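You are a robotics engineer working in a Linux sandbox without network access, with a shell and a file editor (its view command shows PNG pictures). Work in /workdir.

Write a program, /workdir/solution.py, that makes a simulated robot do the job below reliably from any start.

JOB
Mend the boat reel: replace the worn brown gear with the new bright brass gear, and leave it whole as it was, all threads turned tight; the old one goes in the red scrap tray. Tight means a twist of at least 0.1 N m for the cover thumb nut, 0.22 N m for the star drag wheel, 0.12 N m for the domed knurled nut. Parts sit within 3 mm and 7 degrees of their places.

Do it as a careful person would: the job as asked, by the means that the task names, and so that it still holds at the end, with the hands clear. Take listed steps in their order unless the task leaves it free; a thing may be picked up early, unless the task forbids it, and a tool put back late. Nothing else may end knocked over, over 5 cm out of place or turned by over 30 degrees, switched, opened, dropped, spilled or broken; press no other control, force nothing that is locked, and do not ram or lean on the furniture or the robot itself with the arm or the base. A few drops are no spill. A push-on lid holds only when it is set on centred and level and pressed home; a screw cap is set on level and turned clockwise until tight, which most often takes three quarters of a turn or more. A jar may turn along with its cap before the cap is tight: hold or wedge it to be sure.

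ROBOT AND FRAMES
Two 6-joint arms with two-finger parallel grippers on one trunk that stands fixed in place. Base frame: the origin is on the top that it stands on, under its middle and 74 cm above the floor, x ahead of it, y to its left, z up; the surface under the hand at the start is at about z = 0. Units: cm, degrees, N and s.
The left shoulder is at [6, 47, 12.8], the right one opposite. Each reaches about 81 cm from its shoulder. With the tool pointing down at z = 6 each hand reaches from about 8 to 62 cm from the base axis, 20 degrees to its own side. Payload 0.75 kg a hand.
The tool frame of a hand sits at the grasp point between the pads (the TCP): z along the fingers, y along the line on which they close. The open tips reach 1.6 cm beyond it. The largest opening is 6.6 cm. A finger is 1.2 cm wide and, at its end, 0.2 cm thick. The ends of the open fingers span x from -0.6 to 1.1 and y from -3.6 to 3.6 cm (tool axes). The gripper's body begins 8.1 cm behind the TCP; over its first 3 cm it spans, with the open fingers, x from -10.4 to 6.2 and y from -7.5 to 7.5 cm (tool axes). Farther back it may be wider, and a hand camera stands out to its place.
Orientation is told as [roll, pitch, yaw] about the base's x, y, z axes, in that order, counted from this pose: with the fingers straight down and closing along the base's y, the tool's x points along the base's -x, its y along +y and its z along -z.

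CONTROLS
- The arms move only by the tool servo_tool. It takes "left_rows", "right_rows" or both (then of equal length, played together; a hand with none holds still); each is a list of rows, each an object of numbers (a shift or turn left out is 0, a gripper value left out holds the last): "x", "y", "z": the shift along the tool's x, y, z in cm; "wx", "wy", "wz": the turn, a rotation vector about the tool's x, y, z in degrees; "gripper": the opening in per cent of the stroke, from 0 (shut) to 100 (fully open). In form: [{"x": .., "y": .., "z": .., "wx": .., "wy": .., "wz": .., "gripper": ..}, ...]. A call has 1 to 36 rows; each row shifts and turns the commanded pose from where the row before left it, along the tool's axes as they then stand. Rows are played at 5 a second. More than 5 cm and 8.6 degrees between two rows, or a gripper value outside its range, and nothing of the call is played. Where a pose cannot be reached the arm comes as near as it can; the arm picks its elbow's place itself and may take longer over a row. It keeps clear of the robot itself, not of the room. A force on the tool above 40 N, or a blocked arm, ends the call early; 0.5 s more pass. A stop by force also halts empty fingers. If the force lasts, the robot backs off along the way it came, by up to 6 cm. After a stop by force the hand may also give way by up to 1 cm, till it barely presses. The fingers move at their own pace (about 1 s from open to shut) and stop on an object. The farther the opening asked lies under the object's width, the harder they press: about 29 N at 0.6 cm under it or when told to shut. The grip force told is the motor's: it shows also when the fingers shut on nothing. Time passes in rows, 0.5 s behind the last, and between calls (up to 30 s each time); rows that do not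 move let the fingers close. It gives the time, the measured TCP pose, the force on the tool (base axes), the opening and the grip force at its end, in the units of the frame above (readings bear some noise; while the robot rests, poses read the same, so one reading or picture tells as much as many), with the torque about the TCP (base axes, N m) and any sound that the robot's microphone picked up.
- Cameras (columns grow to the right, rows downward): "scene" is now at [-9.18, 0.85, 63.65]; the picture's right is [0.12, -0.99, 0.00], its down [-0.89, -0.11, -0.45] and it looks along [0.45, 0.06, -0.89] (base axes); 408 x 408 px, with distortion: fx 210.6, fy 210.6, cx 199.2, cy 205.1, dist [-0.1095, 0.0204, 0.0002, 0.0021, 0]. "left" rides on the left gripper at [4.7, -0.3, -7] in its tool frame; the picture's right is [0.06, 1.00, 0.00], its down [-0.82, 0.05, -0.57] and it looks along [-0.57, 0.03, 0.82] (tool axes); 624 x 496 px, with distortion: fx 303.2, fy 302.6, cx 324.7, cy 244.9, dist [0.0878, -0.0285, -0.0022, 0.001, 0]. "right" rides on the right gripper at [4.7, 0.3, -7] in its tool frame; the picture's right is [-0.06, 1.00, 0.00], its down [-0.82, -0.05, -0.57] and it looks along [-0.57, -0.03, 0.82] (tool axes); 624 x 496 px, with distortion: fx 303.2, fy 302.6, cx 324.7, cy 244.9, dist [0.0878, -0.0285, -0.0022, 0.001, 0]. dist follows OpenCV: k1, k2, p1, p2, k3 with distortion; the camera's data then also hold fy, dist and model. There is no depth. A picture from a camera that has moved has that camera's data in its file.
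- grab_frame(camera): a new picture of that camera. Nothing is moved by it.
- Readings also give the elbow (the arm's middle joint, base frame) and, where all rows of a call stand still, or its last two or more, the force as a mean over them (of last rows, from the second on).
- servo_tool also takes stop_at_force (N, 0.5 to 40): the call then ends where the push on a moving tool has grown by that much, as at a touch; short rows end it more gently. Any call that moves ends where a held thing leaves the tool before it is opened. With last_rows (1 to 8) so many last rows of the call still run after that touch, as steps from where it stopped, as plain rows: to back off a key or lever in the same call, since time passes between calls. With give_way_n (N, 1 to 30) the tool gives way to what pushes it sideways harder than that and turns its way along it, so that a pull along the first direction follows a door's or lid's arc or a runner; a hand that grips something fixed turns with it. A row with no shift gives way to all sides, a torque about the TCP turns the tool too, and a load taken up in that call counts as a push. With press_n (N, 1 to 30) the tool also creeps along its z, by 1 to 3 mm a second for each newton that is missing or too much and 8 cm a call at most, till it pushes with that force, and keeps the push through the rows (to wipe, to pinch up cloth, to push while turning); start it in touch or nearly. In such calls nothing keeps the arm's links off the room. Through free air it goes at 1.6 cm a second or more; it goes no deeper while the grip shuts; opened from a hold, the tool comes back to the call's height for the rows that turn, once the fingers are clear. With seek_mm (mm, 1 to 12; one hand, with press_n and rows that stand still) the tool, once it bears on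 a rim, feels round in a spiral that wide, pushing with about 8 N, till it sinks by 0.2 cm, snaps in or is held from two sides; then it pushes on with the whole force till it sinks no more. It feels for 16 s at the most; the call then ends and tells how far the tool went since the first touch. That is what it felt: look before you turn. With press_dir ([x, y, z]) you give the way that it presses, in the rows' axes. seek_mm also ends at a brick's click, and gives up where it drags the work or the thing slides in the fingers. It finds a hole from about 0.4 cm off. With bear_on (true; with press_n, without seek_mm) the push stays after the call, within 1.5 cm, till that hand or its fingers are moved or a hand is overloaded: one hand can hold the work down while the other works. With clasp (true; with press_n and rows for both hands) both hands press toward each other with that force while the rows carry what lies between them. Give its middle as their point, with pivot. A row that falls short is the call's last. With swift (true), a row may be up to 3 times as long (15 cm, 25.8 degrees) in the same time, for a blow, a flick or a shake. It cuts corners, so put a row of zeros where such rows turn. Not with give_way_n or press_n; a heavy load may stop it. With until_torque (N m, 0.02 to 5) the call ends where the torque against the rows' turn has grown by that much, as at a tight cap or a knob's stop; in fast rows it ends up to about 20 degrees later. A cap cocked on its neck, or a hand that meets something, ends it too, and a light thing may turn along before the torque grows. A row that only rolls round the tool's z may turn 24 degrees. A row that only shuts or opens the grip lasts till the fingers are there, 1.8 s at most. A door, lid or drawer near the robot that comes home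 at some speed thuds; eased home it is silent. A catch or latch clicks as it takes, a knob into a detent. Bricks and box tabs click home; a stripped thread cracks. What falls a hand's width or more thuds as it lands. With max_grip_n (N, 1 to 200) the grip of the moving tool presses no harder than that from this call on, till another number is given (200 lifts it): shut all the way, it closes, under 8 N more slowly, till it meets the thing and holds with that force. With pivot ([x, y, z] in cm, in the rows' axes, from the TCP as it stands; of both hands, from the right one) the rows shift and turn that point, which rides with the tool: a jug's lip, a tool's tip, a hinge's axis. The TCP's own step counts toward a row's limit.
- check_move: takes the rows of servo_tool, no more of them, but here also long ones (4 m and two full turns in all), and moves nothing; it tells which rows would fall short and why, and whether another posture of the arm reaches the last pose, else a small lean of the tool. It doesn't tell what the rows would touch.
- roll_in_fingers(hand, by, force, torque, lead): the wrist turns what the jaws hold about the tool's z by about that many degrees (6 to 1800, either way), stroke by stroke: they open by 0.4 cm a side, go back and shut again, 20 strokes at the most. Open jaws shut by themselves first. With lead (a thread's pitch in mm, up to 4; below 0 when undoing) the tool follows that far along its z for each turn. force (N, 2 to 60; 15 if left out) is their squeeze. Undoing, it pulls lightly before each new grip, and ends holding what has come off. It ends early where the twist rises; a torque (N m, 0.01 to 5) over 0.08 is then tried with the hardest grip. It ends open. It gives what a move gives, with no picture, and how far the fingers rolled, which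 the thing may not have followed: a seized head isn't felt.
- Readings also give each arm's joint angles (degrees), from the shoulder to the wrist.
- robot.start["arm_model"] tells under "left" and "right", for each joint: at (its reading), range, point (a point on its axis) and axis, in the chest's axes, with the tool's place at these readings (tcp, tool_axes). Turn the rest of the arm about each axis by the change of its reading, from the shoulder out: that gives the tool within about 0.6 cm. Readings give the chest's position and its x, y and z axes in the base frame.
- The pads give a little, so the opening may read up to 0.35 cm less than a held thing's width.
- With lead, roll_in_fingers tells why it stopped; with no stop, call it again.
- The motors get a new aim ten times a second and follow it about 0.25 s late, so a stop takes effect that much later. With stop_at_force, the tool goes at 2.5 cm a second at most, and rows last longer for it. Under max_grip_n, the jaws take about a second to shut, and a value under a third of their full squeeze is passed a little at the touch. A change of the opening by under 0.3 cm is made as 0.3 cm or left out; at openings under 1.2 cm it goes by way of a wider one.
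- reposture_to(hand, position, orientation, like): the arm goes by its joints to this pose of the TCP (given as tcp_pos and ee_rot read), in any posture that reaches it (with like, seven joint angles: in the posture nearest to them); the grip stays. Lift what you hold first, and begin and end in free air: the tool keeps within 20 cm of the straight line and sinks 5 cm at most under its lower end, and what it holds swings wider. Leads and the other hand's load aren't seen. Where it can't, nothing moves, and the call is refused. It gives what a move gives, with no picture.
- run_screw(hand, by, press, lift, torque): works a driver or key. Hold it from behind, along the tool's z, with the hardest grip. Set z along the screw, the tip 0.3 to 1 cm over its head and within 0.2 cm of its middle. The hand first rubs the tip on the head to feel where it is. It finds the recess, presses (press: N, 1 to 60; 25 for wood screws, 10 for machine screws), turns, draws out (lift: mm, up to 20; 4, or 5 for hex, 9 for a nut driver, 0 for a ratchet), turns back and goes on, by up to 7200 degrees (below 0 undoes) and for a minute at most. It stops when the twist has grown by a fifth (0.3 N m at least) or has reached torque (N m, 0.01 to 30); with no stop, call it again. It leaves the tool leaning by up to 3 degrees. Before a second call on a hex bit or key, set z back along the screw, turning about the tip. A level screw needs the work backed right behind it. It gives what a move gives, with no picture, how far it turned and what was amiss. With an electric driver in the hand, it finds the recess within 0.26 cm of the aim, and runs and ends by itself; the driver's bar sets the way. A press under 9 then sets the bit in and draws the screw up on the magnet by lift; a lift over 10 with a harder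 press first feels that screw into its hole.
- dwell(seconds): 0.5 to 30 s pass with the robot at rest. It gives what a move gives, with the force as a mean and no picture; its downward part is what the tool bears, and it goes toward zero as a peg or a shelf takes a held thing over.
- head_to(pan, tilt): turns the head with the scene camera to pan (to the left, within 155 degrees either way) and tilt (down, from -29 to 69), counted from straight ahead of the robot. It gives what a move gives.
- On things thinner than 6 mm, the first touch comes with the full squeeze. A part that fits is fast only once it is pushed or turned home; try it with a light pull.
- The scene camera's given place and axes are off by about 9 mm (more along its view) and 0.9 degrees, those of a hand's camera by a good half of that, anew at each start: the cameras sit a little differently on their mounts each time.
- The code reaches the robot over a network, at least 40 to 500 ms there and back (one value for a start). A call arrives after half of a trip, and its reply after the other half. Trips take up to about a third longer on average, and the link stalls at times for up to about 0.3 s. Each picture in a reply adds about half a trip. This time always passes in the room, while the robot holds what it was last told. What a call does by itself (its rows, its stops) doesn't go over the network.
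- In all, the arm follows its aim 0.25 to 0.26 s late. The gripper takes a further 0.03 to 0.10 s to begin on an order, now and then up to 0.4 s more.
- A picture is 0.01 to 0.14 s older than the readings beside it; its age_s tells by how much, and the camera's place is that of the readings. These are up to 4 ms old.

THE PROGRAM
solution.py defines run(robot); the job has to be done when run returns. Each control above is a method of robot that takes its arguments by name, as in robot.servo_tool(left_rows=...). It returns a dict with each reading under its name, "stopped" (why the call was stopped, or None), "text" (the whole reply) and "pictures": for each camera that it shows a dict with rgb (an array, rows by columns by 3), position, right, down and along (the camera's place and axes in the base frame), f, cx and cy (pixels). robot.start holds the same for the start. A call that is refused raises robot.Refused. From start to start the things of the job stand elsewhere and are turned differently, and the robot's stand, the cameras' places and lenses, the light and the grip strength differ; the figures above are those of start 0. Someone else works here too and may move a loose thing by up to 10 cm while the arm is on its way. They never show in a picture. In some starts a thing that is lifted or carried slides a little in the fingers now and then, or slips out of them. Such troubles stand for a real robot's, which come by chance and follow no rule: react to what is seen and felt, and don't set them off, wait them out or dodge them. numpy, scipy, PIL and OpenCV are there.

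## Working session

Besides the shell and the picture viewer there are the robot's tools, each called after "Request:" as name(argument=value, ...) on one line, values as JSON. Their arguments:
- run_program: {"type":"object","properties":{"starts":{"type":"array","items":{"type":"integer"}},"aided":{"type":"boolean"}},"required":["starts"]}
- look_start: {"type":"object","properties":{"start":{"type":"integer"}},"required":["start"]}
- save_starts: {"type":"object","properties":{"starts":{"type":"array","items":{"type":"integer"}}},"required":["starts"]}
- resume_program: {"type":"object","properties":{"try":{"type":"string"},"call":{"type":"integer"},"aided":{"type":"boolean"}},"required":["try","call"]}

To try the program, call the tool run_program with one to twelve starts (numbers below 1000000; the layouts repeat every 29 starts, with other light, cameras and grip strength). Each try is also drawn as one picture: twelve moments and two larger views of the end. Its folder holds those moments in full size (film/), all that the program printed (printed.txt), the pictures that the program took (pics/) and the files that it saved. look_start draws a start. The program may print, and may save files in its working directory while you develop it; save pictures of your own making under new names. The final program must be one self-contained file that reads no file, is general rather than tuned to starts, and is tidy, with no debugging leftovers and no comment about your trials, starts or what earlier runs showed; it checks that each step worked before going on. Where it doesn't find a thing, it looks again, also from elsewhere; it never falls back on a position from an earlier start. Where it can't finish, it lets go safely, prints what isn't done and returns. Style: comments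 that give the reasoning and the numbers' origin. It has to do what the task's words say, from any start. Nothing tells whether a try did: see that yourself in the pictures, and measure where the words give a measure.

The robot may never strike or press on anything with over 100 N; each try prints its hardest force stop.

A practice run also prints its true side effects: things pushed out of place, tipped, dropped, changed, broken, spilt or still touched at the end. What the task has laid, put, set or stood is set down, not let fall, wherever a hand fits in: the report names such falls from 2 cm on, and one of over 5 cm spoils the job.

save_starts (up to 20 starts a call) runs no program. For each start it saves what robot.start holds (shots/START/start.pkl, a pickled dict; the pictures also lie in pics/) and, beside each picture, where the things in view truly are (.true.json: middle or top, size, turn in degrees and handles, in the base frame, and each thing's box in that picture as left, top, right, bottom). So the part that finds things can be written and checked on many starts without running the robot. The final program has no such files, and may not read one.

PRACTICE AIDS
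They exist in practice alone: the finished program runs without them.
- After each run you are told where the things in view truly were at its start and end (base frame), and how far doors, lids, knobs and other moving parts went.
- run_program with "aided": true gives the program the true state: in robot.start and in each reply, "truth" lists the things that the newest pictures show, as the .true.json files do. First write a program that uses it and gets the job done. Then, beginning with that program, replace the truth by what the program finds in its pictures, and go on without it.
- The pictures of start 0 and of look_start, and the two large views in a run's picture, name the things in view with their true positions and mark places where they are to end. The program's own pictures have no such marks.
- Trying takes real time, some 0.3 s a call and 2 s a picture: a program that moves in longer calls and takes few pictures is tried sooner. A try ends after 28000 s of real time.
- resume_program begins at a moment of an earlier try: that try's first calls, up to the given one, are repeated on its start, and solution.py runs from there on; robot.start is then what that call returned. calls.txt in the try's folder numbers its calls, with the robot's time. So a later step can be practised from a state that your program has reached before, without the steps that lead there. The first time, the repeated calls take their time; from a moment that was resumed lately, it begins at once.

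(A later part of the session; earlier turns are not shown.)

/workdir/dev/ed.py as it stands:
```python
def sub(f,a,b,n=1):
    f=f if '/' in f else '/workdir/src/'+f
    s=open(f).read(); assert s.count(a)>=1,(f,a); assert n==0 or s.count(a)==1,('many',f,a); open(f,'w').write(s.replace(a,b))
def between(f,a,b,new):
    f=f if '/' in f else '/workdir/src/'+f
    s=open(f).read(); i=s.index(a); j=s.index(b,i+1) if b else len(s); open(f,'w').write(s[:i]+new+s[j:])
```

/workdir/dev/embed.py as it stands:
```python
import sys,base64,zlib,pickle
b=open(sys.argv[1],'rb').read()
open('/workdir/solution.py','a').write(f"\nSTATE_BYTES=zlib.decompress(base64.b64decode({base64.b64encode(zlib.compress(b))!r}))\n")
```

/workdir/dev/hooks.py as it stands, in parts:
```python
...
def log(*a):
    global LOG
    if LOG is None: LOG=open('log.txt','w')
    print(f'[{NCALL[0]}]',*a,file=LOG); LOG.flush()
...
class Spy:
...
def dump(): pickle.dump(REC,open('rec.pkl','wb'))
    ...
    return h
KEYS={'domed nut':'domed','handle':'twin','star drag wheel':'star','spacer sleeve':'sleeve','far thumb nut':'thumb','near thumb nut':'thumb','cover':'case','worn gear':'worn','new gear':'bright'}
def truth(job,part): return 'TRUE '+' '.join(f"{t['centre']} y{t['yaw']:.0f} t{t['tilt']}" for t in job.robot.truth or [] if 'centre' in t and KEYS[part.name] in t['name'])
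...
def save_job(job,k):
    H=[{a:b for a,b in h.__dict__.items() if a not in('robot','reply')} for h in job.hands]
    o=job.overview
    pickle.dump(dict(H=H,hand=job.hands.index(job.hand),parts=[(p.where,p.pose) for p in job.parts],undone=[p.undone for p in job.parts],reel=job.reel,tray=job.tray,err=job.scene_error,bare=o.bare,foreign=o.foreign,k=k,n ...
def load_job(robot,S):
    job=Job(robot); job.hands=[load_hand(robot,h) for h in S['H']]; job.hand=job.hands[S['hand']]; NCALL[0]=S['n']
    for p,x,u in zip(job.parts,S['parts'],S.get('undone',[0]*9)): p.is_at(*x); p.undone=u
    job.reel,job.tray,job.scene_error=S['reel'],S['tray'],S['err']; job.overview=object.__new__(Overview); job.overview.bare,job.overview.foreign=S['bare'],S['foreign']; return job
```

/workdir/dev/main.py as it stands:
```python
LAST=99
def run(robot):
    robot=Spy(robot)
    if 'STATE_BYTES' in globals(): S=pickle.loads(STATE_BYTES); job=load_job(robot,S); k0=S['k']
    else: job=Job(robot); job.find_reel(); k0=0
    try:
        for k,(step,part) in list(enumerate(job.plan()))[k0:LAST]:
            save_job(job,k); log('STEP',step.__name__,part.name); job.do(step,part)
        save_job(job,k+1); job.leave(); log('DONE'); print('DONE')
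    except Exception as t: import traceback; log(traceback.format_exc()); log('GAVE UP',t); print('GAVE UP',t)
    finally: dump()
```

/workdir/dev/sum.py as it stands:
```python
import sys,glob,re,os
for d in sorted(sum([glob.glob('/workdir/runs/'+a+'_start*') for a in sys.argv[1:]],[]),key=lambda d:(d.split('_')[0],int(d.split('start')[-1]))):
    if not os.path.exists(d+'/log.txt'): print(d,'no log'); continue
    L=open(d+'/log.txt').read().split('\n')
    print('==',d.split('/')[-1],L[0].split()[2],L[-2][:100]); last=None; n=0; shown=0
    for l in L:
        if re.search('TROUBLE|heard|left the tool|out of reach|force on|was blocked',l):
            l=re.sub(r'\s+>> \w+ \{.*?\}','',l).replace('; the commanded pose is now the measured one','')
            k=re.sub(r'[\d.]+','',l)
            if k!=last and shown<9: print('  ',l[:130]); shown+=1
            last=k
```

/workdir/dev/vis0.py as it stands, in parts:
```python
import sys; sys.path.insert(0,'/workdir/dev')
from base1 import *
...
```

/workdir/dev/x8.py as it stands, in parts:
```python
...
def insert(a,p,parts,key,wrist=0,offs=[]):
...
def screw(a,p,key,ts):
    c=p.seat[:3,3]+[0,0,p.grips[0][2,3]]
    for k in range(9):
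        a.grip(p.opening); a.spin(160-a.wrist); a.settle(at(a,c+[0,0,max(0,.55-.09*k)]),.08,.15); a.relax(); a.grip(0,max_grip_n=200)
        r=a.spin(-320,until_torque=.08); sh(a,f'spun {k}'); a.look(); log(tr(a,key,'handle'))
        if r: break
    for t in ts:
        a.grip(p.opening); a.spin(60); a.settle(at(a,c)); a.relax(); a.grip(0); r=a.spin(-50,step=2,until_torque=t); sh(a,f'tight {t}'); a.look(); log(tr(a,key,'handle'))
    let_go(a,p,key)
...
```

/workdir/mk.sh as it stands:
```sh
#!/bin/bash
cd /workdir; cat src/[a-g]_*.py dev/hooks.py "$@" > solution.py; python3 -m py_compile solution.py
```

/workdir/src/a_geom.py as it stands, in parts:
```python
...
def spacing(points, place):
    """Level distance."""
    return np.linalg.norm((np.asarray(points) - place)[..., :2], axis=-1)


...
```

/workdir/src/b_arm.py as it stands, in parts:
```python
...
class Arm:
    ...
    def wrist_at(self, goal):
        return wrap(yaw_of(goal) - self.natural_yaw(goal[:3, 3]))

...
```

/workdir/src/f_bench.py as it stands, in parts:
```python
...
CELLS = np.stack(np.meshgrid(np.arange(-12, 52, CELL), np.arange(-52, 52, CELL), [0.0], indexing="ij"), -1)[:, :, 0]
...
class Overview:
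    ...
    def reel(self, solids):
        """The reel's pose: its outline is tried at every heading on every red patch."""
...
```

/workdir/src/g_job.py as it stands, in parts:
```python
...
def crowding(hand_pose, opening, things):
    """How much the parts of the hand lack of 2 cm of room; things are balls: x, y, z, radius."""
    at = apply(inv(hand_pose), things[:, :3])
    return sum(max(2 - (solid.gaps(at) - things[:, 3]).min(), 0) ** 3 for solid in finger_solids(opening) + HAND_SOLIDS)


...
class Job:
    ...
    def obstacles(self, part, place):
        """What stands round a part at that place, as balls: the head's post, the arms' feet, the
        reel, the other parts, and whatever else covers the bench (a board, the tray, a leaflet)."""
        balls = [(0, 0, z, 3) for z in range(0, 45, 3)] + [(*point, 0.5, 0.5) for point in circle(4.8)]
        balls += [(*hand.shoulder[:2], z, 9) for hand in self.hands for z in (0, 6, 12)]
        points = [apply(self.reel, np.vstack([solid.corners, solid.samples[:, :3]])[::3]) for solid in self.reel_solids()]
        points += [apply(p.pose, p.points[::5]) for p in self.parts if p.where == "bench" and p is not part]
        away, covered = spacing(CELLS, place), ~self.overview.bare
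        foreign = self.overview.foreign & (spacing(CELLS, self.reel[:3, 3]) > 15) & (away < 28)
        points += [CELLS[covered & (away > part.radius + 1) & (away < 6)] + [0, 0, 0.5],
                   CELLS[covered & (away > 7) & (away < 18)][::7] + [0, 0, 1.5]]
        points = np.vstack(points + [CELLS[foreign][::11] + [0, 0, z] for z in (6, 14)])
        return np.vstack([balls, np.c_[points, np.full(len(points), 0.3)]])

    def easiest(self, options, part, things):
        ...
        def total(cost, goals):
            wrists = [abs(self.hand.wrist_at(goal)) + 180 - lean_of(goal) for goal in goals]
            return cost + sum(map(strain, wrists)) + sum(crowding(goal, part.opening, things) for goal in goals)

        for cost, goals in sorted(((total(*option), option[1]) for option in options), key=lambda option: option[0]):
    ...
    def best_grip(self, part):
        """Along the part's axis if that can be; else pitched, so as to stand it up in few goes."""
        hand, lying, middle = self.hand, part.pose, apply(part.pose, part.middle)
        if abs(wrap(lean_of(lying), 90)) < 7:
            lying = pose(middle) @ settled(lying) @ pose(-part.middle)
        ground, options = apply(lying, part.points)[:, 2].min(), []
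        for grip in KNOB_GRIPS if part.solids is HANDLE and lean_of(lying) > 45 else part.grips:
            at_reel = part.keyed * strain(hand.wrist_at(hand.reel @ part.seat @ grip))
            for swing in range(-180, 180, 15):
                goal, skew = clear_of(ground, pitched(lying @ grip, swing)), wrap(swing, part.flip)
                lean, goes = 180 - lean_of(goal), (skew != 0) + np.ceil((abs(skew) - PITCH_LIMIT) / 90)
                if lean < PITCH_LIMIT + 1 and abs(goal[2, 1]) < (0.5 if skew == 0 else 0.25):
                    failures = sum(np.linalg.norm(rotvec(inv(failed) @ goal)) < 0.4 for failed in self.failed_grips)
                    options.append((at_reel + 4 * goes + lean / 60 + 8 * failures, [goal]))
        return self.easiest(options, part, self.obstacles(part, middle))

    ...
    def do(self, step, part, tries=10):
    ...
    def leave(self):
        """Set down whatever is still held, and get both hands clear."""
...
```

```bash
cd /workdir && python3 dev/sum.py 041; grep -E "(turn|onpin|lift).*star" runs/041_start16/log.txt | sed 's/star drag wheel//; s/TRUE.*\] y/y/; s/until_torque//' | cut -c1-100
```

```text
== 041_start14 right [322] DONE
== 041_start16 left [336] DONE
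[136] onpin p0136  0.85 [-0.   -0.01 -0.04  0.04  0.05 -0.06] y-90 t0
[146] turn  30 30 {} Tz -0.04 w 5.47 [0.04 0.41 1.52] 
[149] onpin p0149  0.92 [-0.01 -0.02 -0.03 -0.04  0.42 29.99] y-60 t0
[152] turn  264 293 {} Tz -0.05 w 5.47 [ 0.01 -0.46  1.65] 
[156] onpin p0156  0.91 [-0.01 -0.01  0.03  0.2   0.27  4.31] y-158 t0
[165] turn  289 583 {} Tz -0.04 w 5.47 [ 0.02 -0.4   1.58] 
[169] onpin p0169  0.89 [-0.01 -0.01  0.08 -0.09  0.46  4.66] y130 t0
[173] turn  288 871 {} Tz -0.09 w 5.47 [ 0.01 -0.38  1.59] 
[177] onpin p0177  0.89 [-0.01 -0.01  0.16 -0.02  0.46  3.3 ] y57 t0
[182] turn  291 1161 {} Tz -0.07 w 5.47 [-0.03 -0.43  1.87] 
[185] onpin p0185  0.93 [-0.01  0.01  0.26 -0.39  0.37  0.19] y-18 t0
[195] turn  293 1455 {} Tz -0.06 w 5.47 [ 0.03 -0.41  1.81] 
[198] lift  False 5.47 [  5.6 -11.5   9.5]
[202] onpin p0202  0.91 [-0.    0.    0.32 -0.17  0.47  3.83] y-86 t0
[209] turn  290 1744 {} Tz -0.03 w 5.47 [ 0.06 -0.46  2.01] 
[211] lift  True 5.47 [-4.3 11.6 -6.2]
[217] lift  True 5.47 [-5.2 10.5 -7.3]
[279] onpin p0279  0.83 [-0.02 -0.01  0.25  0.53 -0.45 -0.99] y53 t0
[287] turn  -314 1126 {'': 0.08} Tz 0.09 w 5.47 [ 0.28 -0.32  1.68] 
[291] onpin p0291  0.9 [ -0.01  -0.01   0.16   0.73  -0.14 -25.92] y100 t0
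[296] turn  -290 835 {'': 0.08} Tz 0.09 w 5.47 [ 0.31 -0.34  1.7 ] 
[300] onpin p0300  0.87 [ -0.01   0.01   0.12   0.37  -0.18 -27.06] y171 t0
[305] turn  -288 547 {'': 0.08} Tz 0.04 w 5.47 [ 0.29 -0.3   1.66] 
[309] onpin p0309  0.85 [ -0.02  -0.01  -0.04   0.65  -0.43 -25.84] y-115 t0
[313] turn  -289 258 {'': 0.08} Tz 0.07 w 5.47 [ 0.28 -0.29  1.67] 
[317] onpin p0317  0.89 [ -0.02  -0.01  -0.06   0.6   -0.1  -24.48] y-42 t0
[323] turn  -266 -8 {'': 0.08} Tz -0.16 w 5.47 [ 0.45 -0.2   1.52] 
[326] onpin p0326  0.88 [ 0.   -0.03 -0.1   0.26 -0.25 -0.97] y53 t0
[329] turn  -19 -27 {'': 0.396} Tz -0.07 w 5.47 [-0.43 -0.06  1.54] 
[332] turn  -3 -30 {'': 0.396} Tz -0.29 w 5.47 [-0.42 -0.04  1.54] 
[335] onpin p0335  0.88 [  0.    -0.01  -0.02   0.04   0.35 -21.42] y33 t0
```

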